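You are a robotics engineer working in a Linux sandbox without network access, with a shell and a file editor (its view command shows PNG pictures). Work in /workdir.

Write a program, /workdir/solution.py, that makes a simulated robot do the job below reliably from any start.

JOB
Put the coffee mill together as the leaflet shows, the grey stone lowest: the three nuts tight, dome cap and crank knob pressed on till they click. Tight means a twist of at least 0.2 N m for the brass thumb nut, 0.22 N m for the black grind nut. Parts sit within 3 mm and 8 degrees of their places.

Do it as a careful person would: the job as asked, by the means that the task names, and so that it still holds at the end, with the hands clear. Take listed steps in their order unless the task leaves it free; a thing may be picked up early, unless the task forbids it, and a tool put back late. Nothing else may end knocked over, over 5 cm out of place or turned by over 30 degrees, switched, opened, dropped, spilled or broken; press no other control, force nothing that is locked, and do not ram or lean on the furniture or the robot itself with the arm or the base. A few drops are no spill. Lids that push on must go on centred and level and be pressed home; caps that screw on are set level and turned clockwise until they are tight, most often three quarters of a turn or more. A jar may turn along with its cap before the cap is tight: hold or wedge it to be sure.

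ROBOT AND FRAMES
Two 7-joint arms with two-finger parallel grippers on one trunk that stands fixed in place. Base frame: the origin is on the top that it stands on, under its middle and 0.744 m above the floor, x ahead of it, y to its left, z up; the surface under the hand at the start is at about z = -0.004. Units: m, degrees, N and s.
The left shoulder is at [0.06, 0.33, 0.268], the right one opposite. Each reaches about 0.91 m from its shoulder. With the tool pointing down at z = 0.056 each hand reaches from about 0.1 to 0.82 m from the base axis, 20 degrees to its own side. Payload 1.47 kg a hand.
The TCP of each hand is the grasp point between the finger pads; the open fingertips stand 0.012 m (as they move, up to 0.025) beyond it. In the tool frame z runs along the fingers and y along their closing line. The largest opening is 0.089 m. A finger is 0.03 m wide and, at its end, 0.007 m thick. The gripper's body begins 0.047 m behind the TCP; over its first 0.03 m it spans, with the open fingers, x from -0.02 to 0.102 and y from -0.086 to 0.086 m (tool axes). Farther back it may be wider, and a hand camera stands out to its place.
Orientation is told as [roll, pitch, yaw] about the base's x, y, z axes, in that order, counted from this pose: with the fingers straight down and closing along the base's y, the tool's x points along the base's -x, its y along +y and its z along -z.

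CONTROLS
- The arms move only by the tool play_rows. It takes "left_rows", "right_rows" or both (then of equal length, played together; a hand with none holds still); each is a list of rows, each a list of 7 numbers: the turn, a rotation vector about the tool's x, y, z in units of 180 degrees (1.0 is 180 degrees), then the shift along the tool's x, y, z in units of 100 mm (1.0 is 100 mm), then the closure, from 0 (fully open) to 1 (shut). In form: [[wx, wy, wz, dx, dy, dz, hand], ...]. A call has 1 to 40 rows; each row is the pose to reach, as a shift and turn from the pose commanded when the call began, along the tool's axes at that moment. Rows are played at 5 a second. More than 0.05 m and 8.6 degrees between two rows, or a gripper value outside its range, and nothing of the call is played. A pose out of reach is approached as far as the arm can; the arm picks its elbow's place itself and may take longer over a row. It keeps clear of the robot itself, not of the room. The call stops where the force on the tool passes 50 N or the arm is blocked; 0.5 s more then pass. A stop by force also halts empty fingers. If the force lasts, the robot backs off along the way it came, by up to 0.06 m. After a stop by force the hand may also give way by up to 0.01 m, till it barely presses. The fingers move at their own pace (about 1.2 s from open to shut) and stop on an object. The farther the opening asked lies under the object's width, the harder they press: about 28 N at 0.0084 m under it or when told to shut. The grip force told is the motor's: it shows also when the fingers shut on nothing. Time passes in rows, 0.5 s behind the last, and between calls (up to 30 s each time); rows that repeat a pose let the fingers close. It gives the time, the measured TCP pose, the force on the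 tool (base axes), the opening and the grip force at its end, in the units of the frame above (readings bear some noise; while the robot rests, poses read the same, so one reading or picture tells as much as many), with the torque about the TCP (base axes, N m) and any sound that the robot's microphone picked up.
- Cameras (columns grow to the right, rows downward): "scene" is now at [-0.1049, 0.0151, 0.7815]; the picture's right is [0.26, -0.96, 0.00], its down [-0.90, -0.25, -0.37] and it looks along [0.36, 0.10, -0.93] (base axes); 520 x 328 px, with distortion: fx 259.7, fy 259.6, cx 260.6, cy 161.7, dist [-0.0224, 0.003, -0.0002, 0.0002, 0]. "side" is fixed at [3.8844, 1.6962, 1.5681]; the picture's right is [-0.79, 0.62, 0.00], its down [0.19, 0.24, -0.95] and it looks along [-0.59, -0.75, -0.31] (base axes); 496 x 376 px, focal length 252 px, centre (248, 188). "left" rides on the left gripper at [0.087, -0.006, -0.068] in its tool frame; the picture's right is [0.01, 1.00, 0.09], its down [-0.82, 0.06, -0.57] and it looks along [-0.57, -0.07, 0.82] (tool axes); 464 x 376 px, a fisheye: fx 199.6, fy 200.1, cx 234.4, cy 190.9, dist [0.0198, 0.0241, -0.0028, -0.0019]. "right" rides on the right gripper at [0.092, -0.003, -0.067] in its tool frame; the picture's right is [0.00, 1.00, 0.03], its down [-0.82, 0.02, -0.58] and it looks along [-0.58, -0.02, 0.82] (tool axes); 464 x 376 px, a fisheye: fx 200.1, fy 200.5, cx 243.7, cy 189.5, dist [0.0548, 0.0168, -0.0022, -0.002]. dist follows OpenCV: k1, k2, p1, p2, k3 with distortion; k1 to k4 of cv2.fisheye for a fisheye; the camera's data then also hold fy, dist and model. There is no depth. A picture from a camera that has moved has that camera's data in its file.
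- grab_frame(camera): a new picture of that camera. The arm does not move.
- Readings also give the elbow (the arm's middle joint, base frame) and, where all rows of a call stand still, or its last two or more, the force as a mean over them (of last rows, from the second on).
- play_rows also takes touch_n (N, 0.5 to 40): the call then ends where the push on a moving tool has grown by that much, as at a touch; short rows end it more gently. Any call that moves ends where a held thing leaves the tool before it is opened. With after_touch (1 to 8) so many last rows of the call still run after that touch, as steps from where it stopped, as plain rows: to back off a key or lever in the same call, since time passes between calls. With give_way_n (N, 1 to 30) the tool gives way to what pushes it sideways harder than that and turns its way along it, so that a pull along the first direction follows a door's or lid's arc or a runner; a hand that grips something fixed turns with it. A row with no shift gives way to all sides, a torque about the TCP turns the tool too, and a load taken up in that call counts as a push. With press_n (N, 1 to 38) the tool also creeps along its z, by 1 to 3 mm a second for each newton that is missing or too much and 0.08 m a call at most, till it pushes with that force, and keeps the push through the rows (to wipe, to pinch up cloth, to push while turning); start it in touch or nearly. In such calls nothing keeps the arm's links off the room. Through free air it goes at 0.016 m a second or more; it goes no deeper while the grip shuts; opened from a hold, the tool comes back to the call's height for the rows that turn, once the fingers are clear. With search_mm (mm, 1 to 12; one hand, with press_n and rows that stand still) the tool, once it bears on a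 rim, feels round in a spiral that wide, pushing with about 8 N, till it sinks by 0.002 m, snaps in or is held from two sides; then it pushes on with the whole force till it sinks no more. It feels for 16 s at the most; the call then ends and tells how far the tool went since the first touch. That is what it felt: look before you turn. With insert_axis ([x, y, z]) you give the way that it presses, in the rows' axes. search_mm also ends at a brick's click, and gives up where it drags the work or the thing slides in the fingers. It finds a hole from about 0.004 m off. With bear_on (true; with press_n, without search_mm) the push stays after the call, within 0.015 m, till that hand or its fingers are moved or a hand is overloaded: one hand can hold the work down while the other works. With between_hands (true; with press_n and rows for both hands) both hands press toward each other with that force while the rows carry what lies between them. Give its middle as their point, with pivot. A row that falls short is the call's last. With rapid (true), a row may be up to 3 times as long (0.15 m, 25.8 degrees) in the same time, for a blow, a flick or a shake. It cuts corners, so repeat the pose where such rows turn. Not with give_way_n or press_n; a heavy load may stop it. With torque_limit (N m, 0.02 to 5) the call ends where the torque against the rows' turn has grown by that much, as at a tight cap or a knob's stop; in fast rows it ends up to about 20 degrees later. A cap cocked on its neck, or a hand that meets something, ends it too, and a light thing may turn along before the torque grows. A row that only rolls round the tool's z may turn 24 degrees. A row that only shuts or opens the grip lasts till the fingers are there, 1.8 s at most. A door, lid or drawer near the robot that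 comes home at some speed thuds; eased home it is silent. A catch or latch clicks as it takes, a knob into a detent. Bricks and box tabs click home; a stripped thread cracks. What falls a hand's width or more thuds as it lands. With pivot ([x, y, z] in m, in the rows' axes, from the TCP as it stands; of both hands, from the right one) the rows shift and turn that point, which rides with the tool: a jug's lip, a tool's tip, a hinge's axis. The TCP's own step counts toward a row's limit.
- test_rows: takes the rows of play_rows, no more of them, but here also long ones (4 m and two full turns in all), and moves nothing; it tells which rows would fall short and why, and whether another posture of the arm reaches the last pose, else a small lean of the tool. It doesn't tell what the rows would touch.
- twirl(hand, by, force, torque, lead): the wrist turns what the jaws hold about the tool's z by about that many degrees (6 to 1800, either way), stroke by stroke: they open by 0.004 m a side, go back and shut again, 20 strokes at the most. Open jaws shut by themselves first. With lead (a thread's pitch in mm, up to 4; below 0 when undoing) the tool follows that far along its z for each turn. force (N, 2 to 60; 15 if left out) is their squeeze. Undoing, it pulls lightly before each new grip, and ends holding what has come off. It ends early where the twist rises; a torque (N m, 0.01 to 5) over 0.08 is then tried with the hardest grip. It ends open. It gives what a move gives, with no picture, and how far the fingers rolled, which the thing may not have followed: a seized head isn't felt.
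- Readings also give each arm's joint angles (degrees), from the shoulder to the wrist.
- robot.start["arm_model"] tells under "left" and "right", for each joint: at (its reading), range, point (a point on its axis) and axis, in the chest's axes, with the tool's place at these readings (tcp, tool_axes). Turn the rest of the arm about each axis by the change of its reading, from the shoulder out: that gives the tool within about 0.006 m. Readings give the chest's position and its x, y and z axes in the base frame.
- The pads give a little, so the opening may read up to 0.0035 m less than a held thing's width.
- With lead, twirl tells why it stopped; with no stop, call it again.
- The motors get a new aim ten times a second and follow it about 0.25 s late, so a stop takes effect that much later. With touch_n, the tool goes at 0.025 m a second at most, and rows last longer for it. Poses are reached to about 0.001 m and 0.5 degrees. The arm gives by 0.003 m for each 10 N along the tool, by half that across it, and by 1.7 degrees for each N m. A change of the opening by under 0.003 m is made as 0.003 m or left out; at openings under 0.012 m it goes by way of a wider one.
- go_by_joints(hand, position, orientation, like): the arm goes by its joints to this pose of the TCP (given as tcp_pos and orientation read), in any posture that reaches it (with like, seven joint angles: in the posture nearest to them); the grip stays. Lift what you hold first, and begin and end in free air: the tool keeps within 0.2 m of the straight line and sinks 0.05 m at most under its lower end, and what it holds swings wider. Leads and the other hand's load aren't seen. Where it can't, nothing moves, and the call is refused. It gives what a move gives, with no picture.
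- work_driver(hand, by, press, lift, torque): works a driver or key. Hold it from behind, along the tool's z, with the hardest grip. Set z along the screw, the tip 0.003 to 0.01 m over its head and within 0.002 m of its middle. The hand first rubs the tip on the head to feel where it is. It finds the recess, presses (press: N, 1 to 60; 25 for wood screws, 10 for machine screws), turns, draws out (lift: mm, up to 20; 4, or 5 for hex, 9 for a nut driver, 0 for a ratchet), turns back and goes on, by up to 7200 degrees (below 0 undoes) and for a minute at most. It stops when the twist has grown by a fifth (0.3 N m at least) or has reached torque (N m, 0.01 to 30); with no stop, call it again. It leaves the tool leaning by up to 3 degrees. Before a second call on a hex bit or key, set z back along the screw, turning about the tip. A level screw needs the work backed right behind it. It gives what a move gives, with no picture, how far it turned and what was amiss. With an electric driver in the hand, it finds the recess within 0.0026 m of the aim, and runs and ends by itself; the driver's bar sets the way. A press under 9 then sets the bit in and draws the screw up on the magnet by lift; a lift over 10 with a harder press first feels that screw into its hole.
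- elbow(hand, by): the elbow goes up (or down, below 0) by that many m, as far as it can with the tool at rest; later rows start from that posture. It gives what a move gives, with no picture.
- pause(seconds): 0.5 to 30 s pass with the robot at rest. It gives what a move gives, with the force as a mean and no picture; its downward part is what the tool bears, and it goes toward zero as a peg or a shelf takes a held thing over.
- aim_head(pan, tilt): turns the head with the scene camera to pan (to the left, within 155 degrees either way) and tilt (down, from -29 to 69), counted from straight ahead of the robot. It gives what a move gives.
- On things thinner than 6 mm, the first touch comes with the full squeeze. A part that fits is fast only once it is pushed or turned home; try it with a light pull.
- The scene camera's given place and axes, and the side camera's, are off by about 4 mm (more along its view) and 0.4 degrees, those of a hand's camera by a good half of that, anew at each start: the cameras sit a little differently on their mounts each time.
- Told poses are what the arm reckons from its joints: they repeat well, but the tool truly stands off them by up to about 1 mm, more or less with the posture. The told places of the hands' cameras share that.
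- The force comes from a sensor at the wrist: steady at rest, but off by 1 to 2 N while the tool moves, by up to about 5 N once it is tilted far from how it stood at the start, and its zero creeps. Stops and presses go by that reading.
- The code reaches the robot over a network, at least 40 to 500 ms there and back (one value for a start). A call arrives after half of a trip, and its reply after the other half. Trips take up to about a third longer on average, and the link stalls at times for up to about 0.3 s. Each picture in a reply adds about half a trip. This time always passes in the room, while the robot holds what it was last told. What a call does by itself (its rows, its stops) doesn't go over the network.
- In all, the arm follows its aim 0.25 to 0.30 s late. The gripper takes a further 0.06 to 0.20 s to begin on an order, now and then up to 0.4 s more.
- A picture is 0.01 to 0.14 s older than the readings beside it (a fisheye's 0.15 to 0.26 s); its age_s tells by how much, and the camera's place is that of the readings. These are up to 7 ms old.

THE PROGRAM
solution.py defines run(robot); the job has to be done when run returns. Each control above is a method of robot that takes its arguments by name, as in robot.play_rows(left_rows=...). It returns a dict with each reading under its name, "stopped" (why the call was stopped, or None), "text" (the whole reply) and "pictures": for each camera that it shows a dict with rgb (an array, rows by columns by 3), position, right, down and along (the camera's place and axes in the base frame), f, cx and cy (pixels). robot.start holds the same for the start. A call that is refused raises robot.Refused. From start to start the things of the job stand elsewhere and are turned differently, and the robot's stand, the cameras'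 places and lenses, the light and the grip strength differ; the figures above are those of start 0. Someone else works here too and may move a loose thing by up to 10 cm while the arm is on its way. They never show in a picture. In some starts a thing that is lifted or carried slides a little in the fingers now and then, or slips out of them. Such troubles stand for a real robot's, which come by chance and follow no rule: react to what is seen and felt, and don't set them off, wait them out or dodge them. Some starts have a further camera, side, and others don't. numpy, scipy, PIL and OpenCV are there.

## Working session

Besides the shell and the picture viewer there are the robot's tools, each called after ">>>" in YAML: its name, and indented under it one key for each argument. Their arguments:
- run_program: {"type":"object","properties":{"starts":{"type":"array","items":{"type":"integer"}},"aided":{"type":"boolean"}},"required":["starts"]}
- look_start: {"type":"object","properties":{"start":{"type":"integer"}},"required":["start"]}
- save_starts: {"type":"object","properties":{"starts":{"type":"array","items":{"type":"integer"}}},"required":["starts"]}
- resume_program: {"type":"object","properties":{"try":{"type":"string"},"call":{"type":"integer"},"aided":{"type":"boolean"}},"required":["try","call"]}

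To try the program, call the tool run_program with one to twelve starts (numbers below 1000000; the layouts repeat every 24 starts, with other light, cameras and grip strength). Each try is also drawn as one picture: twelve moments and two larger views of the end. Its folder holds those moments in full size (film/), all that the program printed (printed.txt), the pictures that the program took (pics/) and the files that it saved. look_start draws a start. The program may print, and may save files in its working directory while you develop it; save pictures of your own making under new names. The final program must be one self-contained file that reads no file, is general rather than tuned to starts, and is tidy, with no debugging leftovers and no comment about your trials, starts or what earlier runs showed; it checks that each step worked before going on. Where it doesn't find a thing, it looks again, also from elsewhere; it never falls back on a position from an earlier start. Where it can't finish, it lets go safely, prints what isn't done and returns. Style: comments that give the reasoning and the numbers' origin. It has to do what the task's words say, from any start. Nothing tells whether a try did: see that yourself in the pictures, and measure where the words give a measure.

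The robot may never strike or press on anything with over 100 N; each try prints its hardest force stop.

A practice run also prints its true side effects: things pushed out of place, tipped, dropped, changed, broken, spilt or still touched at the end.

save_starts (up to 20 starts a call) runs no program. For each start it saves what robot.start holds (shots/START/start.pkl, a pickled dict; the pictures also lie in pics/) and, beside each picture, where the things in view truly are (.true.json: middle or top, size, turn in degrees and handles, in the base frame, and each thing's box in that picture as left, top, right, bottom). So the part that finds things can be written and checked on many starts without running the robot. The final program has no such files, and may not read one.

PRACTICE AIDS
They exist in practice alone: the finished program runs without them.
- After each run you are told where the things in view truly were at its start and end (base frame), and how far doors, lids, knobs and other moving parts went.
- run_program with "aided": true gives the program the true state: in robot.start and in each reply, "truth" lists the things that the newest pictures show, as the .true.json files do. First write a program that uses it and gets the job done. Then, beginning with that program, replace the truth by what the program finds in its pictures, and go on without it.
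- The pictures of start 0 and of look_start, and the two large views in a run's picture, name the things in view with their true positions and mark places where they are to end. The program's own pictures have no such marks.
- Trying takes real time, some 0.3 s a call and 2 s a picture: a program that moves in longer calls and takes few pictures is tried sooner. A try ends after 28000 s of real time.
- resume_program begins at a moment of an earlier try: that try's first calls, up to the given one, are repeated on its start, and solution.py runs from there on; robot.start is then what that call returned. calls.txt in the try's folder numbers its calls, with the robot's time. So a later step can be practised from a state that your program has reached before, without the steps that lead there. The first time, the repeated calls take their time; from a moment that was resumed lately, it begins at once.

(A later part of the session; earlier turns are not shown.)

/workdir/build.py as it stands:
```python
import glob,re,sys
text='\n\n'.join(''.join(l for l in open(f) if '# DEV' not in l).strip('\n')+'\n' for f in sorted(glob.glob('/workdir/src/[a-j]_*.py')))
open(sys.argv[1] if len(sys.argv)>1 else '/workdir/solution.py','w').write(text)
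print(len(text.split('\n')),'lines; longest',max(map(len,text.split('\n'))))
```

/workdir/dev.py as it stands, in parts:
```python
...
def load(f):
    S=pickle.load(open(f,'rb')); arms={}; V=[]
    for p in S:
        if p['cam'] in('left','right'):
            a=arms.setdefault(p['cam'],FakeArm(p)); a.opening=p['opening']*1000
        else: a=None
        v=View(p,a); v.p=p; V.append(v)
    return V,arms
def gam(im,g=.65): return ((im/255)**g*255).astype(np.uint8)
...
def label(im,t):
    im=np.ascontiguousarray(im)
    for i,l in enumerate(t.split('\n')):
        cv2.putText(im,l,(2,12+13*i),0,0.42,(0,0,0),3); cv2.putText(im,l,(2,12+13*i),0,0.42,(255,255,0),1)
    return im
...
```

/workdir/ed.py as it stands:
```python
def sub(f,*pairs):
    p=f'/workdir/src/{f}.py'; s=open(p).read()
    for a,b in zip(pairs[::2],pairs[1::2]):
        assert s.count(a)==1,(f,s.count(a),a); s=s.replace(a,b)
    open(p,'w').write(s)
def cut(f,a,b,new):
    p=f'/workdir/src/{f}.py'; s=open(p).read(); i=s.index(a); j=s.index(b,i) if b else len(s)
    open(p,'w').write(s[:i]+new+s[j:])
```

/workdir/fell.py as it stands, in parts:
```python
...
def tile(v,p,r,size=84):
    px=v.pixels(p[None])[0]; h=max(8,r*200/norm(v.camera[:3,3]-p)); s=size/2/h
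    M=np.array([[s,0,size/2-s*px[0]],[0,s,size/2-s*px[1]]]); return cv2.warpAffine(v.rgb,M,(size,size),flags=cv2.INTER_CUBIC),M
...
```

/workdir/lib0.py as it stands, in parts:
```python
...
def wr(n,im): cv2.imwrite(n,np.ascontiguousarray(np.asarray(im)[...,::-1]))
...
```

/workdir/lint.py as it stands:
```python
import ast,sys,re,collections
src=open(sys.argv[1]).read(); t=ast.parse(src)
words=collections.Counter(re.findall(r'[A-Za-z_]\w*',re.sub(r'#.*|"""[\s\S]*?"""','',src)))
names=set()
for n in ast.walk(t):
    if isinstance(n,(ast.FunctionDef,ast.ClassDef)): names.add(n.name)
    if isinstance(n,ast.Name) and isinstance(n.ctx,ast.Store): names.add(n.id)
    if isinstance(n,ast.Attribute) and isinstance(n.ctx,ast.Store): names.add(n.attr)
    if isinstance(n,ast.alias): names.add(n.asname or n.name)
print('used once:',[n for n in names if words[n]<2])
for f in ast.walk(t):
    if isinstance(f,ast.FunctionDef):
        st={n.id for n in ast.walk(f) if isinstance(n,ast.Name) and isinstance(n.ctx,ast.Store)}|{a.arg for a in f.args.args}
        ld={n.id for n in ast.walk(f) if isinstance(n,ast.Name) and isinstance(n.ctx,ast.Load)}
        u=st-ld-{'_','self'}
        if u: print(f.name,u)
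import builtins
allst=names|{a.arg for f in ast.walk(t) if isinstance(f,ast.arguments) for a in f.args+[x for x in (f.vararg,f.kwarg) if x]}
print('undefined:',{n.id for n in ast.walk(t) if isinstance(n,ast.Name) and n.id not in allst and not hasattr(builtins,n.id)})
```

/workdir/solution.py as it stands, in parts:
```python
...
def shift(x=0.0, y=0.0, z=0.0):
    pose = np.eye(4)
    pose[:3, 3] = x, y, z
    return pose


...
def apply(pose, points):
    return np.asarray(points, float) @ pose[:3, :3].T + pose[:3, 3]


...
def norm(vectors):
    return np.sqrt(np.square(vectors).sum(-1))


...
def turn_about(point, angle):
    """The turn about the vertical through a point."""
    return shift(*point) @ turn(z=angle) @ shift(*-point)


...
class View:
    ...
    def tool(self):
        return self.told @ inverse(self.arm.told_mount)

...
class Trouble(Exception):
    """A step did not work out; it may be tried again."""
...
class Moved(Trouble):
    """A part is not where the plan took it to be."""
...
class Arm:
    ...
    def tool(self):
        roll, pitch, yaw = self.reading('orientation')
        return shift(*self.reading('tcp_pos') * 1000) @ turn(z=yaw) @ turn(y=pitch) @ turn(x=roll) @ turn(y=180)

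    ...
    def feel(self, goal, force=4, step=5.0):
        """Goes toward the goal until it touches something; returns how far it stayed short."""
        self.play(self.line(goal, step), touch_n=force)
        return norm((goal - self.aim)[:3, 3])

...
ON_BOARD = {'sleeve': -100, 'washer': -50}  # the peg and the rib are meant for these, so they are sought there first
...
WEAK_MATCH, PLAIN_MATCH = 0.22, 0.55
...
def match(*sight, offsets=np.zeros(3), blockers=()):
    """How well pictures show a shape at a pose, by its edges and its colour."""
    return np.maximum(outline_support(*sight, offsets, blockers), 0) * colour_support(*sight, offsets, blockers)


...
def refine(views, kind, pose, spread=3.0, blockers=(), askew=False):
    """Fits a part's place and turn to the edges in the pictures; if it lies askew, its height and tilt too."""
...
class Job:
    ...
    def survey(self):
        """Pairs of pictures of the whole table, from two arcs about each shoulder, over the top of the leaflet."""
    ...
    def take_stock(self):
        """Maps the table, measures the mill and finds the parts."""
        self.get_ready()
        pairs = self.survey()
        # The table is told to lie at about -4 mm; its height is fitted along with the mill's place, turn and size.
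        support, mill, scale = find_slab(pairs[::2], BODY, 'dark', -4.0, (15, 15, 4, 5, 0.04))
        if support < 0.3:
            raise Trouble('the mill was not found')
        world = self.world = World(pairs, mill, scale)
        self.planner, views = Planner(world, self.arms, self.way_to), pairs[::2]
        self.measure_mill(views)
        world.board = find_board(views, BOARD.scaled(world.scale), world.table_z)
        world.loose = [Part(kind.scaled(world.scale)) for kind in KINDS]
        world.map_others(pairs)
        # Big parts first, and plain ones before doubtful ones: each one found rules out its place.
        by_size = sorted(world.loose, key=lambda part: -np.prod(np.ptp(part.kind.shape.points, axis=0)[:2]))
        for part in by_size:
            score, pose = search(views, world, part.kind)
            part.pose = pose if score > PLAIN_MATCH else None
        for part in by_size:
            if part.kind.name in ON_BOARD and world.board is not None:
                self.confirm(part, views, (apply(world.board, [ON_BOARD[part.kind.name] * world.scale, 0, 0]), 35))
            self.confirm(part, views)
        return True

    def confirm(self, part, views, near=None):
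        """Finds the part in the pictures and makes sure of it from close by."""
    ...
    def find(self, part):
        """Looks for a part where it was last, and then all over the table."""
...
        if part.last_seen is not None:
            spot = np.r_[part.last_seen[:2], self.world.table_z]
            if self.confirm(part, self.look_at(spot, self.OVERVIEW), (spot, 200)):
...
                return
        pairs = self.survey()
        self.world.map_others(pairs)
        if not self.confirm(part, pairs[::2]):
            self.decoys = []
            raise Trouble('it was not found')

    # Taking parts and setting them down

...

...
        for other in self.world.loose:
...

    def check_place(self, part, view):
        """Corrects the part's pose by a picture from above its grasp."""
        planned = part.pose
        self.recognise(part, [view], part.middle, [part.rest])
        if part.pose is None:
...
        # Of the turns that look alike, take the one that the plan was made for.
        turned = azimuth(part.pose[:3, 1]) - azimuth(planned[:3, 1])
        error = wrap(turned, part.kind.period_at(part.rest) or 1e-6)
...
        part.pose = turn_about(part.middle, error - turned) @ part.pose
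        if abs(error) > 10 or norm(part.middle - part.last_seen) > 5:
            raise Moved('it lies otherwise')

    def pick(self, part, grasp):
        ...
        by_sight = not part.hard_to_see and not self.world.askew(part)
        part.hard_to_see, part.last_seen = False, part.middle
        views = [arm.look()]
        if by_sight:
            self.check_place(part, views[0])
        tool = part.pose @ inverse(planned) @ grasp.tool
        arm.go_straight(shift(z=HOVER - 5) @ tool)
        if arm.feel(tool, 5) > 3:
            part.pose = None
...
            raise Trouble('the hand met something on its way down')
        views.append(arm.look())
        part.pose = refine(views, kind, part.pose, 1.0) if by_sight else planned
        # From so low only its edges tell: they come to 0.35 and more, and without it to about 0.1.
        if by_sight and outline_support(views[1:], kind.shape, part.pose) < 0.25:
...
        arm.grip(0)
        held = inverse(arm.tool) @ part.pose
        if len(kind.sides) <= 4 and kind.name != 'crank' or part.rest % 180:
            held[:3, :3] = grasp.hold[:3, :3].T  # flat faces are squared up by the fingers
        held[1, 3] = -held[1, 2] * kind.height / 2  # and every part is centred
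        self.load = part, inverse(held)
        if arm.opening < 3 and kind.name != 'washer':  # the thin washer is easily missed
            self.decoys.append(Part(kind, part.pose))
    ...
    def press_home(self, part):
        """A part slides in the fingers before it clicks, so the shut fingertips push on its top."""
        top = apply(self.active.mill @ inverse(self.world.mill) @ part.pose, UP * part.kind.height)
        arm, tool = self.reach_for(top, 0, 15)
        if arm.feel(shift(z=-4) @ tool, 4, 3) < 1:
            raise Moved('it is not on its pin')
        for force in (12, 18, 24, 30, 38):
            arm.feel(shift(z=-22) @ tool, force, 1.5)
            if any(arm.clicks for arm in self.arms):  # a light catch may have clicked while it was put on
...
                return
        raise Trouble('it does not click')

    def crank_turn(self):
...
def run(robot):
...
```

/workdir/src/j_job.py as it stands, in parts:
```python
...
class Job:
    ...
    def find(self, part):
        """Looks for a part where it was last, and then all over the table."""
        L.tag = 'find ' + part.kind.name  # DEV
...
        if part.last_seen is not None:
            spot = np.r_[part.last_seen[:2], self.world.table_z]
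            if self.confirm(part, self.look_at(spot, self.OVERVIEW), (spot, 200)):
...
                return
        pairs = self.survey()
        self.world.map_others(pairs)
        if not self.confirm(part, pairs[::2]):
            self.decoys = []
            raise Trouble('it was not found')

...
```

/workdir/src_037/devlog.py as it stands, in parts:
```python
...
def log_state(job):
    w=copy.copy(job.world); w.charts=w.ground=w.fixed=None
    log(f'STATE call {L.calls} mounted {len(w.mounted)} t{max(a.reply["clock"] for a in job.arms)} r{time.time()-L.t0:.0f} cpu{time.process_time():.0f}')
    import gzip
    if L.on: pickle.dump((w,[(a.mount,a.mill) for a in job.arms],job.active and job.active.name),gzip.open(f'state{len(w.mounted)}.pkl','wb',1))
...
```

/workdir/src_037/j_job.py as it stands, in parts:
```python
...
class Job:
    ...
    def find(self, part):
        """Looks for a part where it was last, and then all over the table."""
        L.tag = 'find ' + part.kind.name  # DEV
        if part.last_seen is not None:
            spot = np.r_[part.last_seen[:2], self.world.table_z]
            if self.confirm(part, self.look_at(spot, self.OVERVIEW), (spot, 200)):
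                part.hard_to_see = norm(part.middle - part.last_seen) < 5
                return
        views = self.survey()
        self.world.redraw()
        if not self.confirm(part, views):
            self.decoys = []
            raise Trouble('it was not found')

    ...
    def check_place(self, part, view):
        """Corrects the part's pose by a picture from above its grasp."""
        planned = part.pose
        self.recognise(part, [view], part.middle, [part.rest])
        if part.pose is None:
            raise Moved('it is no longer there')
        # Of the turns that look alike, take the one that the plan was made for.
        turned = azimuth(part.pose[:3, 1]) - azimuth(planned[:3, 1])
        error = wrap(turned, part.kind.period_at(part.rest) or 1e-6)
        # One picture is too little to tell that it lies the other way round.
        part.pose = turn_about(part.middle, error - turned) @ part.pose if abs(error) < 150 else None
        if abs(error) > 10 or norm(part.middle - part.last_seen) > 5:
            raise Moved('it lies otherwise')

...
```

View /workdir/v/a.png

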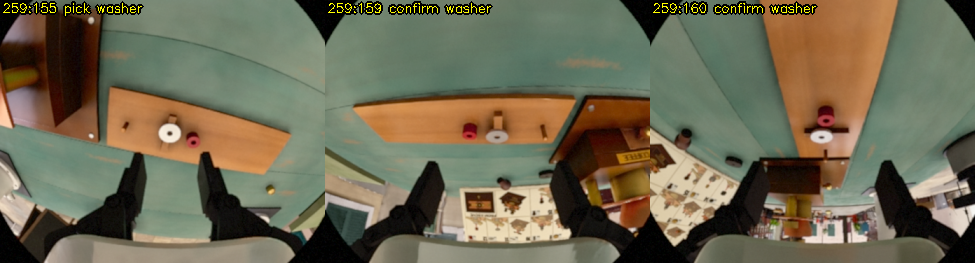

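```bash
cd /workdir && cat src/i_plan.py
```

```text
from h_find import *  # DEV

# ----------------------------------------------------------------------------
# Choosing how to take a part and where to take it
# ----------------------------------------------------------------------------

HOVER = 55.0  # the hand looks at a part from this far above its grasp
DRAWER_OUT, DRAWER_IN = 86.0, 50.0  # from home: where it is lowered, and where the fingers have to let go


@dataclass(eq=False)
class Grasp:
    arm: Arm
    hold: np.ndarray  # the tool's pose in the part's frame, once the fingers have squared the part up
    tool: np.ndarray = None  # where the fingers shut, in the base frame
    opening: float = 0  # on the way down to there
    cost: float = 0


@dataclass
class Plan:
    part: Part
    grasp: Grasp
    goal: np.ndarray  # the part's pose afterwards, in the mill's frame
    mounts: bool  # or is it only set down on the table?


def holding(kind, rest, side, tilt, height, offset=0):
    """The tool's pose in the frame of a resting part, the fingertips' edge across its axis at that height on it."""
    pose, sine = kind.resting(rest), np.sin(np.radians(abs(tilt)))
    anchor = apply(pose, UP * height)
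    # Tilted, a corner of the 30 mm wide fingers is lowest; it has to keep 1.5 mm off the ground.
    room = anchor[2] - 1.5 if height > 0 else 2
    aside = np.clip(15 - room / max(sine, 0.01), 0, 13) if tilt else 0
    # The fingers have to reach past the middle of a part that lies on its round side.
    deeper = np.clip(room - (15 - aside) * sine, 0, 4) if rest % 180 else 0
    if kind.name == 'drawer' and side % 180:
        anchor[1] -= kind.length / 7.5  # its knob moves its centre of gravity to the front
    elif kind.name == 'drawer':
        deeper = -14  # at its ends, the fingers stop short of the knob
    hold = inverse(pose) @ tool_pose(anchor + heading(side) * offset, side, tilt)
    return hold @ shift(-np.sign(tilt) * aside, 0, deeper - fingertip(kind.span(hold)))


def laden_hand(kind, hold):
    return np.r_[empty_hand(kind.span(hold)), apply(inverse(hold), kind.shape.edge[::2])]


class Planner:
    # What it costs to come closer to something than each of MARGINS.
    CRAMP = np.array([0, 0, 5, 2, 0.8, 0.4])
    SHIFT_TILTS = (0, 15, -15, 25, -25, 35, -35, -45, -55)  # beyond 35 the camera meets the table

    def __init__(self, world, arms, way_to):
        self.world, self.arms, self.way_to = world, arms, way_to
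        self.strains = {}
        self.setbacks = []  # (arm, tool pose) where a plan has failed

    def strain(self, arm, tool, width, opening, least=2):
        """How awkward it is to grip or let go at the pose; infinite where the arm does
        not get there from above or keeps less than the least margin from other things."""
        key = arm, (tool.round(2) + 0.0).tobytes(), round(opening), least
        if key not in self.strains:
            self.strains[key] = np.inf
            if arm.reaches(tool) and arm.reaches(shift(z=HOVER) @ tool):
                hits = self.world.hits(self.world.arm_points(arm, tool, empty_hand(opening)))
                # The map is too coarse for the spindle between fingers less than 16 mm apart.
                if not hits[MARGINS.index(least)] and not self.world.hits(apply(tool, empty_hand(max(width, 16))))[0]:
                    (_, distance, _, twist, _), elbow = arm.polar(tool), arm.posture(tool)[0][3]
                    # From about 170 mm, the robot may find the wrist too near the other arm's shoulder.
                    apart = norm((apply(tool, -UP * arm.HAND) - arm.shoulder * [1, -1, 1])[:2])
                    self.strains[key] = (self.CRAMP @ ((hits > 0) + hits / 100) + (190 / apart) ** 6
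                                         + (twist / 160) ** 4 + ((distance - 450) / 250) ** 2 + (45 / elbow) ** 6)
        return self.strains[key]

    def redraw(self, without):
        self.world.redraw(without)
        self.strains = {}

    def distrust(self, arm, tool):
        """Poses like those that have failed cost more, and in the end they are barred."""
        cost = sum(3 + 6 * (norm(rotation_vector(inverse(failed) @ tool)) < 40) for other, failed in self.setbacks
                   if other is arm and norm((failed - tool)[:3, 3]) < 30)
        return cost if cost < 12 else np.inf

    def grasps(self, part, tilts, least, skew=0, offset=0):
        """The ways to take a part as it lies, the easiest first. The fingers
        may come down turned from it by a skew, and beside its middle by an offset."""
        kind, rest, found = part.kind, part.rest, []
        sides = (0, 90, 180, 270) if rest % 180 or rest and kind.period else kind.sides
        for side, tilt in itertools.product(sides, tilts):
            endwise = rest % 180 and side % 180
            heights = [max(kind.hold, min(0.55 * kind.height, 10) if tilt else 0.3)]
            if endwise or rest == 180 or rest and kind.length:
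                heights = [kind.height / 2]
            elif kind.hold < 0:  # fingertips can only reach below a part that lies on the board's rib
                heights.append(kind.hold)
            for height, arm, spare in itertools.product(heights, self.arms, (20, 10)):
                hold = holding(kind, rest, side, tilt, height, offset)
                opening = min(kind.span(hold) + spare, FULL_OPENING)
                tool = turn_about(apply(part.pose @ hold, UP * fingertip(opening)), skew) @ part.pose @ hold
                cost = self.strain(arm, tool, kind.span(hold), opening, least) + self.distrust(arm, tool)
                if cost < np.inf and kind.shape.distance(
                        apply(inverse(part.pose) @ tool, empty_hand(opening)[::2])).min() > 1.5:
                    cost += (2 * (spare < 20) + 10 * bool(endwise) + 20 * (kind.hold < 0 < height)
                             + abs(skew) / 10 + abs(offset) / 4 + abs(tilt - tilts[0]) / 20
                             + norm(rotation_vector(inverse(arm.aim) @ tool)) / 150)
                    found.append(Grasp(arm, hold, tool, opening, cost))
        return sorted(found, key=lambda grasp: grasp.cost)

    def options(self, part, grasps, goals, mounts):
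        """The plans that join one of the grasps with one of the goals, the easiest first."""
        found = []
        for grasp, goal in itertools.product(grasps, goals):
            width = part.kind.span(grasp.hold)
            # Set down with tilted fingers, a part may have to fall the last 3 mm.
            tool = shift(z=part.kind.short if mounts else 3) @ self.world.mill @ goal @ grasp.hold
            if abs(tool[2, 1]) < 0.1 and -60 < side_and_tilt(tool)[1] < 50:
                cost = (grasp.cost + self.distrust(grasp.arm, tool)
                        + self.strain(grasp.arm, tool, width, width + 10, 2 if mounts else 10))
                if mounts and part.kind.name == 'drawer':
                    slide = self.world.mill[:3, 1] * (DRAWER_OUT - DRAWER_IN) * self.world.scale
                    cost += self.strain(grasp.arm, shift(*slide) @ tool, width, width + 10)
                found.append((cost, Plan(part, grasp, goal, mounts)))
        return [plan for cost, plan in sorted(found, key=first_item) if cost < np.inf]

    def first_workable(self, plans, refused):
        """The first plan that the robot agrees to; `refused` gathers the tool poses that it does not."""
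        for plan in plans:
            grasp, goal = plan.grasp, self.world.mill @ plan.goal
            ends = ((grasp.tool, empty_hand(grasp.opening)),
                    (goal @ grasp.hold, laden_hand(plan.part.kind, grasp.hold)))
            if len(refused) < 60 and not any(arm is grasp.arm and np.allclose(tool, other, atol=0.05)
                                             for tool, _ in ends for arm, other in refused):
                barred = next((tool for tool, hand in ends if not self.way_to(grasp.arm, tool, hand)), None)
                (start, _), (end, laden) = ends
                if barred is None and any(self.world.routes(grasp.arm, start, end, laden)):
                    return plan
                refused.append((grasp.arm, end if barred is None else barred))
        return None

    def onward(self, part, seats, least):
        """Takes an upright part to one of its seats, and turns any other a quarter turn nearer to upright."""
        if part.rest:
            return self.to_table(part, (), least, max(rest for rest in part.kind.rests if rest < abs(part.rest)))
        return self.first_workable(self.options(part, self.grasps(part, part.kind.tilts, least), seats, True), [])

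    def free_spots(self, part):
        """Places on the table with room all round, near the mill and handy for both arms."""
        world = self.world
        points = grid(z=world.table_z)
        free = world.table & (world.charts[0][cells(world.ground, points)] < world.table_z)
        free &= ~self.in_drawer_lane(points)
        score = (np.minimum(ndimage.distance_transform_edt(free) * COARSE, 130)
                 - 0.1 * norm(points - world.mill[:3, 3]) - 0.05 * norm(points - part.middle))
        for arm in self.arms:
            score -= 0.25 * np.maximum(np.abs(norm((points - arm.shoulder)[..., :2]) - 460) - 140, 0)
        for _ in range(8):
            spot = points[np.unravel_index(score.argmax(), score.shape)]
            score[norm(points - spot) < 90] = -np.inf
            yield spot

    def goals_at(self, spot, kind, rest):
        poses = [shift(*spot) @ turn(z=yaw) @ kind.resting(rest) for yaw in range(0, 360, 15)]
        return [inverse(self.world.mill) @ pose for pose in poses
                if self.world.depth(apply(pose, kind.shape.edge), MARGINS.index(16)) < 0]

    def resting_place(self, part, arm, hold):
        """Where a part that is in the hand can be set down, or None."""
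        for rest, spot in itertools.product(sorted(part.kind.rests, key=abs), self.free_spots(part)):
            goals = self.goals_at(spot, part.kind, rest)
            for plan in self.options(part, [Grasp(arm, hold)], goals, False)[:3]:
                if self.way_to(arm, self.world.mill @ plan.goal @ hold, laden_hand(part.kind, hold)):
                    return self.world.mill @ plan.goal
        return None

    def in_drawer_lane(self, points):
        """Whether the points are where the drawer, and the fingers beside it, still have to pass."""
        x, y, _ = np.moveaxis(apply(inverse(self.world.mill), points), -1, 0) / self.world.scale
        return (np.abs(x) < 60) & (y < FRONT) & (y > -175) & (not self.world.mounted)

    def to_table(self, part, seats, least, rest=None, skew=0, offset=0):
        """Sets the part down elsewhere; if seats are given, then so that it can go onward from there."""
        world, kind = self.world, part.kind
        rest = part.rest if rest is None else rest
        grasps, refused = self.grasps(part, self.SHIFT_TILTS, least, skew, offset), []
        for spot in self.free_spots(part) if grasps else ():
            goals = self.goals_at(spot, kind, rest)
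            if abs(part.rest - rest) == 90 and kind.height < 3 * kind.width:
                goals += self.goals_at(spot, kind, (8 * rest + part.rest) / 9)  # a squat part tips on by itself
            for _ in range(6 if kind.period > 90 or rest else 1):
                plan = self.first_workable(self.options(part, grasps, goals, False), refused)
                if plan is None:
                    break
                if not seats or self.onward(Part(kind, world.mill @ plan.goal), seats, 2):
                    return plan
                goals = [goal for goal in goals if goal[:3, 1] @ plan.goal[:3, 1] < 0.8]
        return None

    def make_room(self, part, seats, least):
        """Moves another part that lies where the hand has to go."""
        self.redraw(self.world.loose)
        plan = self.onward(part, seats, least) or self.to_table(part, seats, least)
        if plan is None:
            return None
        hand = np.r_[empty_hand(plan.grasp.opening), laden_hand(part.kind, plan.grasp.hold)]
        swept = np.vstack([apply(pose @ plan.grasp.hold, hand) for pose in (part.pose, self.world.mill @ plan.goal)])
        for other in self.world.loose:
            if (other is not part and other.pose is not None
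                    and other.kind.shape.distance(apply(inverse(other.pose), swept)).min() < 12):
                plan = self.out_of_the_way(other)
                if plan:
                    return plan
        return None

    def out_of_the_way(self, part):
        self.redraw([part])
        return self.to_table(part, (), 6) or self.to_table(part, (), 2) or self.fish_out(part)

    def fish_out(self, part):
        """Takes a part from a cramped place by whatever hold there is."""
        self.redraw([part])
        skews = (0, 15, -15, 30, -30, 42, -42) if part.rest % 180 or len(part.kind.sides) <= 4 else (0,)
        for least, offset, skew in itertools.product((2, 0), (0, 10, -10), skews):
            plan = self.to_table(part, (), least, skew=skew, offset=offset)
            if plan:
                return plan
        return None

    def next_move(self, part, seats):
        """The next move that brings the part nearer to one of its seats, or None."""
        for other in self.world.loose:
            if other is not part and other.pose is not None and self.in_drawer_lane(
                    apply(other.pose, other.kind.shape.edge)).any():
                return self.out_of_the_way(other)
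        if self.world.askew(part):
            return self.out_of_the_way(part)
        for least in (6, 2):
            self.redraw([part])
            for way in (self.onward, self.to_table, self.make_room):
                plan = way(part, seats, least)
                if plan:
                    return plan
        return self.fish_out(part)
```

```bash
cd /workdir && grep -n "spacer" runs/037_start259/log.txt | grep -v " view " | cut -c1-110 | head -8; python - <<'E'
from ed import *
sub('j_job','''        L.tag = 'find ' + part.kind.name  # DEV
''','''        L.tag = 'find ' + part.kind.name  # DEV
        missed, part.hard_to_see = part.hard_to_see, False
''',
'part.hard_to_see = norm(part.middle - part.last_seen) < 5','part.hard_to_see = missed and norm(part.middle - part.last_seen) < 5',
'''        if part.pose is None:
            raise Moved('it is no longer there')
''','''        if part.pose is None:
            self.miss(part, 'it is no longer there')
''',
'''        # One picture is too little to tell that it lies the other way round.
        part.pose = turn_about(part.middle, error - turned) @ part.pose if abs(error) < 150 else None
''','''        if abs(error) > 150:  # one picture is too little to be sure of that
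            self.miss(part, 'it seems to lie the other way round')
        part.pose = turn_about(part.middle, error - turned) @ part.pose
''',
'''    def check_place(self, part, view):''','''    @staticmethod
    def miss(part, why):
        part.pose, part.hard_to_see = None, True
        raise Moved(why)

    def doubt_neighbours(self, part, views):
        """Forgets the parts that may have been moved up to this one, unless the pictures show them in their places."""
        for other in self.world.loose:
            if (other.pose is not None and norm(other.middle - part.last_seen) < 150
                    and match(views, other.kind.shape, refine(views, other.kind, other.pose, 1.0)) < WEAK_MATCH):
                other.pose, other.last_seen = None, other.middle

    def check_place(self, part, view):''',
'''            part.pose = None
            raise Trouble('the hand met something on its way down')''','''            part.pose = None
            self.doubt_neighbours(part, views)
            raise Trouble('the hand met something on its way down')''',
'''            part.pose = None
            raise Moved('it is not between the fingers')''','''            self.miss(part, 'it is not between the fingers')''',
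'''            if any(arm.clicks for arm in self.arms):  # a light catch may have clicked while it was put on
                return
''','''            if any(arm.clicks for arm in self.arms):  # a light catch may have clicked while it was put on
                arm.feel(shift(z=-22) @ tool, min(force + 6, 38), 1.5)  # the click comes a millimetre before the end
                log('press', 'home', first_touch - tool[2, 3], arm.tool[2, 3] - tool[2, 3], arm.reply.get('heard'))  # DEV
                return
''')
E
python build.py && python lint.py solution.py | head; wc solution.py; cp solution.py clean_038.py
```

```text
165:seen spacer 0.27 [ 295. -165.    9.] err[-0.16 -1.52 -0.84] yaw -66 lean 0/0
194:guess spacer 0.27 [ 295. -165.    9.] err[-0.16 -1.52 -0.84] yaw -66 lean 0/0
203:close spacer 0.18 [ 294. -163.    9.] err[  4.92 -65.92  -0.84] yaw -66 lean 0/0
205:guess spacer 0.24 [255.  30.   9.] err[-34.1  126.6   -0.84] yaw -66 lean 0/0
214:close spacer 0.07 [253.  31.  11.] err[-36.18 128.48   1.18] yaw -61 lean 90/0
216:guess spacer 0.23 [376. 228.  11.] err[ 87.12 324.89   1.18] yaw 28 lean 90/0
229:close spacer 0.03 [381. 219.  64.] err[ 92.2  315.76  53.82] yaw 26 lean 90/0
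1350:guess spacer 0.36 [ 294. -101.    9.] err[ 0.01 -2.45 -0.84] yaw -66 lean 0/0
2316 lines; longest 120
used once: []
undefined: {'refusal', 'trouble'}
  2315  14661 118744 solution.py
```

```bash
cd /workdir && python - <<'E'
from ed import *
sub('j_job','''        for part in by_size:
            if part.kind.name in ON_BOARD and world.board is not None:
                self.confirm(part, views, (apply(world.board, [ON_BOARD[part.kind.name] * world.scale, 0, 0]), 35))
            self.confirm(part, views)
        log_state(self)  # DEV
        return True
''','''        if not self.seek(by_size, views):  # what is missing may have been moved meanwhile
            self.seek(by_size, self.survey()[::2])
        log_state(self)  # DEV
        return True

    def seek(self, parts, views):
        """Looks for the parts in pictures of the whole table; returns whether all were found."""
        world = self.world
        for part in parts:
            if part.kind.name in ON_BOARD and world.board is not None and part.last_seen is None:
                self.confirm(part, views, (apply(world.board, [ON_BOARD[part.kind.name] * world.scale, 0, 0]), 35))
            self.confirm(part, views)
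        return all(part.pose is not None for part in parts)
''','if not self.confirm(part, pairs[::2]):','if not self.seek([part], pairs[::2]):')
E
python build.py && python lint.py solution.py | head -4; cp solution.py clean_038.py; df -h /workdir | tail -1; du -sh runs
```

```text
2323 lines; longest 120
used once: []
undefined: {'refusal', 'trouble'}
/dev/vda        252G   11G   71G  14% /
9.3G	runs
```

>>> run_program:
  starts: [312,328,331,320,327,330,332,334]

```text
start 312: the program ran to its end; ended at 2679 s after 2135 calls; force stops 0; side effects: none; picture: runs/038_start312/film.png
truly, at the start (base frame, m): grounds drawer middle [0.03, 0.137, 0.014], turned -44.0 degrees; grey bed stone middle [-0.015, -0.097, 0.005], turned 36.0 degrees; white runner stone middle [0.15, 0.463, 0.005], turned -73.0 degrees; square drive sleeve middle [0.235, 0.304, 0.046], turned 166.0 degrees; stone casing middle [0.107, -0.01, 0.015], turned 44.0 degrees; copper hopper middle [0.268, -0.067, 0.015], turned -117.0 degrees; feed worm middle [0.376, -0.14, 0.022], turned -53.0 degrees; mill crank middle [0.123, -0.184, 0.007], turned -41.0 degrees; thrust washer middle [0.256, 0.373, 0.015], turned 87.0 degrees; red spacer middle [0.41, 0.212, 0.003], turned 33.0 degrees; brass thumb nut middle [0.485, 0.557, 0.004], turned 91.0 degrees; brass thumb nut middle [0.335, 0.452, 0.004], turned 96.0 degrees; black grind nut middle [0.22, -0.278, 0.003], turned -83.0 degrees; dome cap middle [0.09, 0.219, 0.005], turned 165.0 degrees; crank knob middle [0.323, 0.198, 0.01], turned -141.0 degrees; parts board middle [0.255, 0.423, 0.01], turned 90.0 degrees
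truly, at the end (base frame, m): grounds drawer middle [0.21, 0.149, 0.022], turned 86.0 degrees; white runner stone middle [0.187, 0.15, 0.085], turned 177.0 degrees; stone casing middle [0.188, 0.15, 0.079], turned 14.0 degrees; copper hopper middle [0.187, 0.15, 0.117], turned -95.0 degrees; feed worm middle [0.187, 0.15, 0.119], turned 88.0 degrees; mill crank middle [0.188, 0.175, 0.155], turned 87.0 degrees; brass thumb nut middle [0.182, 0.079, 0.109], turned -35.0 degrees; brass thumb nut middle [0.193, 0.222, 0.109], turned -30.0 degrees; black grind nut middle [0.187, 0.151, 0.181], turned 143.0 degrees; dome cap middle [0.187, 0.151, 0.199], turned 30.0 degrees; crank knob middle [0.191, 0.23, 0.169], turned 84.0 degrees; coffee pot middle [-0.169, 0.704, 0.092], turned 105.0 degrees; nail brush middle [-0.241, -0.77, 0.012], turned 111.0 degrees

start 328: the program ran to its end; ended at 1512 s after 1176 calls; force stops 0; side effects: none; picture: runs/038_start328/film.png
truly, at the start (base frame, m): grounds drawer middle [0.45, 0.337, 0.012], turned 19.0 degrees; grey bed stone middle [0.538, 0.593, 0.003], turned -115.0 degrees; white runner stone middle [0.35, -0.106, 0.003], turned -38.0 degrees; square drive sleeve middle [0.21, 0.069, 0.044], turned 161.0 degrees; stone casing middle [0.537, 0.134, 0.014], turned 43.0 degrees; copper hopper middle [0.588, 0.336, 0.014], turned 41.0 degrees; feed worm middle [0.464, 0.003, 0.02], turned -126.0 degrees; mill crank middle [0.426, -0.263, 0.006], turned -131.0 degrees; thrust washer middle [0.18, 0.035, 0.013], turned 24.0 degrees; red spacer middle [0.053, 0.163, 0.001], turned -49.0 degrees; brass thumb nut middle [0.284, 0.145, 0.011], turned -64.0 degrees; brass thumb nut middle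 [0.166, -0.077, 0.003], turned -32.0 degrees; black grind nut middle [0.591, 0.46, 0.002], turned 1.0 degrees; dome cap middle [0.167, -0.146, 0.003], turned -25.0 degrees; crank knob middle [0.355, -0.002, 0.008], turned -92.0 degrees
truly, at the end (base frame, m): grounds drawer middle [0.369, 0.172, 0.021], turned -131.0 degrees; square drive sleeve middle [0.387, 0.157, 0.116], turned 143.0 degrees; stone casing middle [0.387, 0.157, 0.077], turned -76.0 degrees; copper hopper middle [0.388, 0.156, 0.115], turned 49.0 degrees; feed worm middle [0.464, 0.003, 0.02], turned -126.0 degrees; mill crank middle [0.426, -0.263, 0.006], turned -131.0 degrees; thrust washer middle [0.18, 0.035, 0.013], turned 24.0 degrees; red spacer middle [0.053, 0.163, 0.001], turned -49.0 degrees; brass thumb nut middle [0.284, 0.145, 0.011], turned -64.0 degrees; brass thumb nut middle [0.434, 0.211, 0.107], turned -83.0 degrees; black grind nut middle [0.591, 0.46, 0.002], turned 1.0 degrees; dome cap middle [0.167, -0.146, 0.003], turned -25.0 degrees; crank knob middle [0.355, -0.002, 0.008], turned -92.0 degrees; parts board middle [0.146, -0.002, 0.008], turned -128.0 degrees
Stopped at the thumb nut: there is no clear way. Not done: thumb nut, worm, crank, washer, spacer, grind nut, cap, knob, setting of the crank.

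start 331: the program ran to its end; ended at 1738 s after 1252 calls; force stops 0; side effects: none; picture: runs/038_start331/film.png
truly, at the start (base frame, m): grounds drawer middle [0.151, 0.089, 0.012], turned 2.0 degrees; grey bed stone middle [0.136, 0.525, 0.004], turned 101.0 degrees; white runner stone middle [0.16, 0.313, 0.004], turned -100.0 degrees; square drive sleeve middle [0.294, 0.002, 0.043], turned 178.0 degrees; stone casing middle [0.403, 0.524, 0.014], turned -8.0 degrees; copper hopper middle [0.438, 0.221, 0.014], turned -81.0 degrees; feed worm middle [0.402, 0.391, 0.02], turned 31.0 degrees; mill crank middle [0.188, -0.095, 0.006], turned 110.0 degrees; thrust washer middle [0.294, -0.067, 0.013], turned 123.0 degrees; red spacer middle [0.295, -0.163, 0.01], turned 66.0 degrees; brass thumb nut middle [0.504, -0.313, 0.003], turned -37.0 degrees; brass thumb nut middle [0.5, -0.212, 0.003], turned 47.0 degrees; black grind nut middle [0.469, 0.043, 0.002], turned 67.0 degrees; dome cap middle [0.21, -0.291, 0.004], turned 62.0 degrees; crank knob middle [0.517, -0.051, 0.008], turned -145.0 degrees; parts board middle [0.288, -0.117, 0.009], turned -90.0 degrees
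truly, at the end (base frame, m): grounds drawer middle [0.322, 0.131, 0.02], turned -88.0 degrees; white runner stone middle [0.344, 0.133, 0.08], turned 4.0 degrees; stone casing middle [0.344, 0.132, 0.074], turned -22.0 degrees; copper hopper middle [0.344, 0.132, 0.111], turned -88.0 degrees; feed worm middle [0.344, 0.133, 0.112], turned 180.0 degrees; mill crank middle [0.345, 0.109, 0.147], turned -89.0 degrees; thrust washer middle [0.344, 0.132, 0.152], turned 101.0 degrees; red spacer middle [0.344, 0.132, 0.159], turned -17.0 degrees; brass thumb nut middle [0.341, 0.201, 0.103], turned -47.0 degrees; brass thumb nut middle [0.347, 0.064, 0.103], turned -172.0 degrees; black grind nut middle [0.344, 0.132, 0.172], turned 134.0 degrees; dome cap middle [0.344, 0.132, 0.189], turned 107.0 degrees; crank knob middle [0.346, 0.057, 0.161], turned -176.0 degrees

start 320: the program ran to its end; ended at 2431 s after 1481 calls; force stops 0; side effects: none; picture: runs/038_start320/film.png
truly, at the start (base frame, m): grounds drawer middle [0.304, -0.179, 0.011], turned -142.0 degrees; grey bed stone middle [0.175, -0.21, 0.002], turned 42.0 degrees; white runner stone middle [0.079, -0.236, 0.002], turned -150.0 degrees; square drive sleeve middle [0.551, -0.061, 0.043], turned 44.0 degrees; stone casing middle [0.115, 0.027, 0.013], turned -84.0 degrees; copper hopper middle [0.192, 0.169, 0.013], turned 59.0 degrees; feed worm middle [0.201, 0.006, 0.019], turned 14.0 degrees; mill crank middle [0.625, 0.077, 0.005], turned -12.0 degrees; thrust washer middle [0.615, -0.075, 0.012], turned -19.0 degrees; red spacer middle [0.569, 0.008, 0.0], turned 6.0 degrees; brass thumb nut middle [0.519, -0.014, 0.002], turned 122.0 degrees; brass thumb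 nut middle [0.628, 0.188, 0.002], turned 168.0 degrees; black grind nut middle [0.42, 0.176, 0.001], turned -174.0 degrees; dome cap middle [0.585, 0.14, 0.002], turned 45.0 degrees; crank knob middle [0.873, -0.011, 0.007], turned 15.0 degrees; leaflet middle [0.466, 0.322, 0.127], turned 3.0 degrees
truly, at the end (base frame, m): grounds drawer middle [0.391, -0.024, 0.019], turned 4.0 degrees; copper hopper middle [0.39, -0.002, 0.112], turned -176.0 degrees; feed worm middle [0.39, -0.001, 0.114], turned 4.0 degrees; mill crank middle [0.414, 0.0, 0.15], turned 4.0 degrees; thrust washer middle [0.389, -0.001, 0.155], turned 146.0 degrees; brass thumb nut middle [0.46, 0.004, 0.104], turned -170.0 degrees; brass thumb nut middle [0.319, -0.006, 0.104], turned -106.0 degrees; black grind nut middle [0.389, -0.001, 0.175], turned 115.0 degrees; dome cap middle [0.389, -0.001, 0.193], turned -30.0 degrees; crank knob middle [0.467, 0.004, 0.164], turned 47.0 degrees

start 327: the program ran to its end; ended at 2740 s after 1624 calls; force stops 0; side effects: none; picture: runs/038_start327/film.png
truly, at the start (base frame, m): grounds drawer middle [0.421, 0.006, 0.012], turned -45.0 degrees; grey bed stone middle [0.454, 0.21, 0.003], turned 86.0 degrees; white runner stone middle [0.473, 0.294, 0.003], turned -3.0 degrees; square drive sleeve middle [0.292, -0.019, 0.042], turned 69.0 degrees; stone casing middle [0.125, 0.221, 0.013], turned 147.0 degrees; copper hopper middle [0.509, 0.489, 0.013], turned -171.0 degrees; feed worm middle [0.276, 0.568, 0.019], turned 89.0 degrees; mill crank middle [0.196, 0.358, 0.006], turned -132.0 degrees; thrust washer middle [0.293, -0.058, 0.013], turned -116.0 degrees; red spacer middle [0.215, -0.301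, 0.001], turned -174.0 degrees; brass thumb nut middle [0.479, 0.12, 0.003], turned -4.0 degrees; brass thumb nut middle [0.114, 0.011, 0.003], turned 153.0 degrees; black grind nut middle [0.39, -0.212, 0.002], turned 88.0 degrees; dome cap middle [0.173, 0.026, 0.003], turned 146.0 degrees; crank knob middle [0.343, 0.279, 0.008], turned 57.0 degrees; parts board middle [0.286, -0.11, 0.008], turned -97.0 degrees
truly, at the end (base frame, m): grounds drawer middle [0.315, 0.15, 0.02], turned -92.0 degrees; stone casing middle [0.337, 0.151, 0.073], turned -64.0 degrees; copper hopper middle [0.338, 0.15, 0.109], turned 89.0 degrees; feed worm middle [0.338, 0.15, 0.111], turned 179.0 degrees; mill crank middle [0.337, 0.126, 0.145], turned -93.0 degrees; brass thumb nut middle [0.339, 0.218, 0.102], turned 80.0 degrees; brass thumb nut middle [0.336, 0.082, 0.102], turned 50.0 degrees; black grind nut middle [0.338, 0.15, 0.17], turned 83.0 degrees; dome cap middle [0.338, 0.15, 0.187], turned 114.0 degrees; crank knob middle [0.334, 0.075, 0.159], turned 85.0 degrees

start 330: the program ran to its end; ended at 1711 s after 1177 calls; force stops 0; side effects: none; picture: runs/038_start330/film.png
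truly, at the start (base frame, m): grounds drawer middle [0.442, -0.155, 0.017], turned 135.0 degrees; grey bed stone middle [0.374, 0.419, 0.008], turned -1.0 degrees; white runner stone middle [0.371, 0.685, 0.008], turned -170.0 degrees; square drive sleeve middle [0.285, 0.043, 0.049], turned 152.0 degrees; stone casing middle [0.46, 0.289, 0.019], turned -144.0 degrees; copper hopper middle [0.339, 0.528, 0.019], turned 4.0 degrees; feed worm middle [0.29, 0.399, 0.025], turned -139.0 degrees; mill crank middle [0.129, 0.438, 0.011], turned -173.0 degrees; thrust washer middle [0.292, 0.005, 0.018], turned -100.0 degrees; red spacer middle [0.476, 0.108, 0.006], turned 82.0 degrees; brass thumb nut middle [0.179, 0.133, 0.008], turned -120.0 degrees; brass thumb nut middle [0.207, 0.066, 0.008], turned -126.0 degrees; black grind nut middle [0.513, -0.062, 0.007], turned 99.0 degrees; dome cap middle [0.434, 0.053, 0.008], turned 99.0 degrees; crank knob middle [0.377, 0.089, 0.013], turned 32.0 degrees; parts board middle [0.292, -0.045, 0.013], turned -84.0 degrees
truly, at the end (base frame, m): grounds drawer middle [0.305, 0.246, 0.025], turned -84.0 degrees; white runner stone middle [0.328, 0.249, 0.087], turned -173.0 degrees; stone casing middle [0.328, 0.248, 0.081], turned 67.0 degrees; copper hopper middle [0.328, 0.248, 0.119], turned 96.0 degrees; feed worm middle [0.328, 0.249, 0.121], turned 95.0 degrees; mill crank middle [0.329, 0.224, 0.156], turned -86.0 degrees; brass thumb nut middle [0.334, 0.178, 0.111], turned 141.0 degrees; brass thumb nut middle [0.32, 0.319, 0.111], turned 143.0 degrees; black grind nut middle [0.327, 0.249, 0.182], turned 66.0 degrees; dome cap middle [0.327, 0.249, 0.199], turned 55.0 degrees; crank knob middle [0.333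, 0.17, 0.17], turned -42.0 degrees

start 332: the program ran to its end; ended at 5262 s after 4655 calls; force stops 0; side effects: none; picture: runs/038_start332/film.png
truly, at the start (base frame, m): grounds drawer middle [0.514, -0.159, 0.01], turned -4.0 degrees; grey bed stone middle [0.265, 0.68, 0.001], turned -96.0 degrees; white runner stone middle [0.302, 0.526, 0.001], turned -114.0 degrees; square drive sleeve middle [0.31, 0.01, 0.04], turned -142.0 degrees; stone casing middle [0.428, 0.419, 0.011], turned -116.0 degrees; copper hopper middle [0.553, 0.364, 0.011], turned 83.0 degrees; feed worm middle [0.433, 0.549, 0.017], turned -91.0 degrees; mill crank middle [0.238, 0.36, 0.004], turned 50.0 degrees; thrust washer middle [0.319, -0.034, 0.011], turned -121.0 degrees; red spacer middle [0.139, 0.066, -0.001], turned -163.0 degrees; brass thumb nut middle [0.5, -0.054, 0.001], turned 178.0 degrees; brass thumb nut middle [0.451, -0.062, 0.001], turned 154.0 degrees; black grind nut middle [0.481, 0.137, 0.0], turned -59.0 degrees; dome cap middle [0.552, -0.021, 0.001], turned 21.0 degrees; crank knob middle [0.355, -0.298, 0.006], turned -123.0 degrees; parts board middle [0.321, -0.082, 0.006], turned -89.0 degrees
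truly, at the end (base frame, m): grounds drawer middle [0.354, 0.185, 0.018], turned -95.0 degrees; stone casing middle [0.376, 0.182, 0.071], turned 109.0 degrees; copper hopper middle [0.376, 0.182, 0.107], turned 85.0 degrees; feed worm middle [0.375, 0.183, 0.108], turned 176.0 degrees; mill crank middle [0.373, 0.159, 0.143], turned -96.0 degrees; brass thumb nut middle [0.37, 0.115, 0.099], turned 124.0 degrees; brass thumb nut middle [0.381, 0.25, 0.099], turned 97.0 degrees; black grind nut middle [0.375, 0.183, 0.167], turned 116.0 degrees; dome cap middle [0.375, 0.183, 0.184], turned 126.0 degrees; crank knob middle [0.462, -0.241, 0.012], turned -171.0 degrees
Stopped at the knob: it is not held. Not done: knob, setting of the crank.

start 334: the program ran to its end; ended at 1534 s after 1121 calls; force stops 0; side effects: none; picture: runs/038_start334/film.png
truly, at the start (base frame, m): grounds drawer middle [0.456, -0.023, 0.01], turned 138.0 degrees; grey bed stone middle [0.501, 0.456, 0.002], turned 147.0 degrees; white runner stone middle [0.129, 0.487, 0.002], turned -35.0 degrees; square drive sleeve middle [0.221, -0.073, 0.038], turned 15.0 degrees; stone casing middle [0.454, 0.315, 0.012], turned 63.0 degrees; copper hopper middle [0.449, 0.126, 0.012], turned -95.0 degrees; feed worm middle [0.178, 0.416, 0.017], turned 90.0 degrees; mill crank middle [0.374, 0.325, 0.005], turned -110.0 degrees; thrust washer middle [0.221, -0.136, 0.011], turned -84.0 degrees; red spacer middle [0.334, -0.027, 0.001], turned -139.0 degrees; brass thumb nut middle [0.307, -0.198, 0.002], turned -175.0 degrees; brass thumb nut middle [0.289, -0.32, 0.002], turned 79.0 degrees; black grind nut middle [0.357, -0.14, 0.001], turned -5.0 degrees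; dome cap middle [0.111, 0.061, 0.002], turned 175.0 degrees; crank knob middle [0.559, -0.097, 0.007], turned 99.0 degrees; parts board middle [0.226, -0.183, 0.007], turned -84.0 degrees
truly, at the end (base frame, m): grounds drawer middle [0.301, 0.116, 0.018], turned -91.0 degrees; white runner stone middle [0.321, 0.116, 0.073], turned 89.0 degrees; stone casing middle [0.322, 0.116, 0.068], turned 78.0 degrees; copper hopper middle [0.322, 0.116, 0.101], turned -91.0 degrees; feed worm middle [0.322, 0.116, 0.103], turned -1.0 degrees; mill crank middle [0.32, 0.094, 0.135], turned -93.0 degrees; thrust washer middle [0.321, 0.116, 0.139], turned -129.0 degrees; red spacer middle [0.321, 0.117, 0.146], turned -23.0 degrees; brass thumb nut middle [0.32, 0.053, 0.094], turned -20.0 degrees; brass thumb nut middle [0.322, 0.18, 0.094], turned 93.0 degrees; black grind nut middle [0.321, 0.116, 0.158], turned 150.0 degrees; dome cap middle [0.321, 0.116, 0.173], turned 160.0 degrees; crank knob middle [0.318, 0.046, 0.147], turned 62.0 degrees
```

```bash
cd /workdir && ls runs/038_start328 runs/038_start328/pics | head -14; ls runs/038_start328/pics | wc -l; ls runs/038_start332/pics | wc -l; tail -60 runs/038_start328/calls.txt | cut -c1-150
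```

```text
runs/038_start328:
calls.txt
film
film.png
pics
printed.txt
solution.py

runs/038_start328/pics:
000_left.json
000_left.png
000_right.json
000_right.png
000_scene.json
346
364
1117 1460.5 s test_rows
1118 1460.6 s test_rows
1119 1461.5 s go_by_joints
1120 1462.6 s pause
1121 1462.6 s grab_frame
1122 1465.4 s play_rows
1123 1465.6 s test_rows
1124 1465.6 s test_rows
1125 1466.6 s go_by_joints
1126 1467.6 s pause
1127 1467.7 s grab_frame
1128 1470.5 s play_rows
1129 1470.6 s test_rows
1130 1470.7 s test_rows
1131 1471.7 s go_by_joints
1132 1472.7 s pause
1133 1472.8 s grab_frame
1134 1475.5 s play_rows
1135 1475.7 s test_rows
1136 1475.8 s test_rows
1137 1476.8 s go_by_joints
1138 1477.8 s pause
1139 1477.8 s grab_frame
1140 1480.7 s play_rows
1141 1480.8 s test_rows
1142 1480.9 s test_rows
1143 1481.9 s go_by_joints
1144 1482.9 s pause
1145 1483.0 s grab_frame
1146 1485.8 s play_rows
1147 1486.0 s test_rows
1148 1486.0 s test_rows
1149 1487.0 s go_by_joints
1150 1488.0 s pause
1151 1488.1 s grab_frame
1152 1490.9 s play_rows
1153 1491.1 s test_rows
1154 1491.2 s test_rows
1155 1492.1 s go_by_joints
1156 1493.2 s pause
1157 1493.2 s grab_frame
1158 1496.0 s play_rows
1159 1496.2 s test_rows
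1160 1496.3 s test_rows
1161 1497.3 s go_by_joints
1162 1498.3 s pause
1163 1498.4 s grab_frame
1164 1501.2 s play_rows
1165 1501.4 s test_rows
1166 1501.5 s test_rows
1167 1502.4 s go_by_joints
1168 1503.5 s pause
1169 1503.5 s grab_frame
1170 1506.3 s play_rows
1171 1506.5 s test_rows
1172 1506.6 s test_rows
1173 1507.5 s go_by_joints
1174 1508.6 s pause
1175 1508.6 s grab_frame
1176 1511.5 s play_rows
```

```bash
cd /workdir && cat > pv.py <<'E'
# pv.py RUN:START:indices  (python slices into the sorted pics)
from dev import *
import glob,json
ims=[]
for a in sys.argv[1:]:
    run,st,sel=a.split(':',2); F=sorted(glob.glob(f'runs/{int(run):03d}_start{st}/pics/*.png'),key=lambda f:int(f.split('/')[-1].split('_')[0]))
    for i in eval('np.r_['+sel+']'):
        f=F[i]; j=json.load(open(f[:-3]+'json')); im=gam(cv2.imread(f)[...,::-1])
        ims.append(label(cv2.resize(im,None,fx=.68,fy=.68,interpolation=cv2.INTER_AREA),f"{st} {f.split('/')[-1][:-4]} {(np.array(j['position'])*1000).round().astype(int)}"))
wr('v/a.png',tile(ims,min(4,len(ims))))
E
python pv.py 38:328:-24,-21,-19,-1 38:332:-8,-5,-2,-1; ls runs/038_start332/pics | tail -4
```

```text
928_left.json
928_left.png
936_left.json
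936_left.png
```

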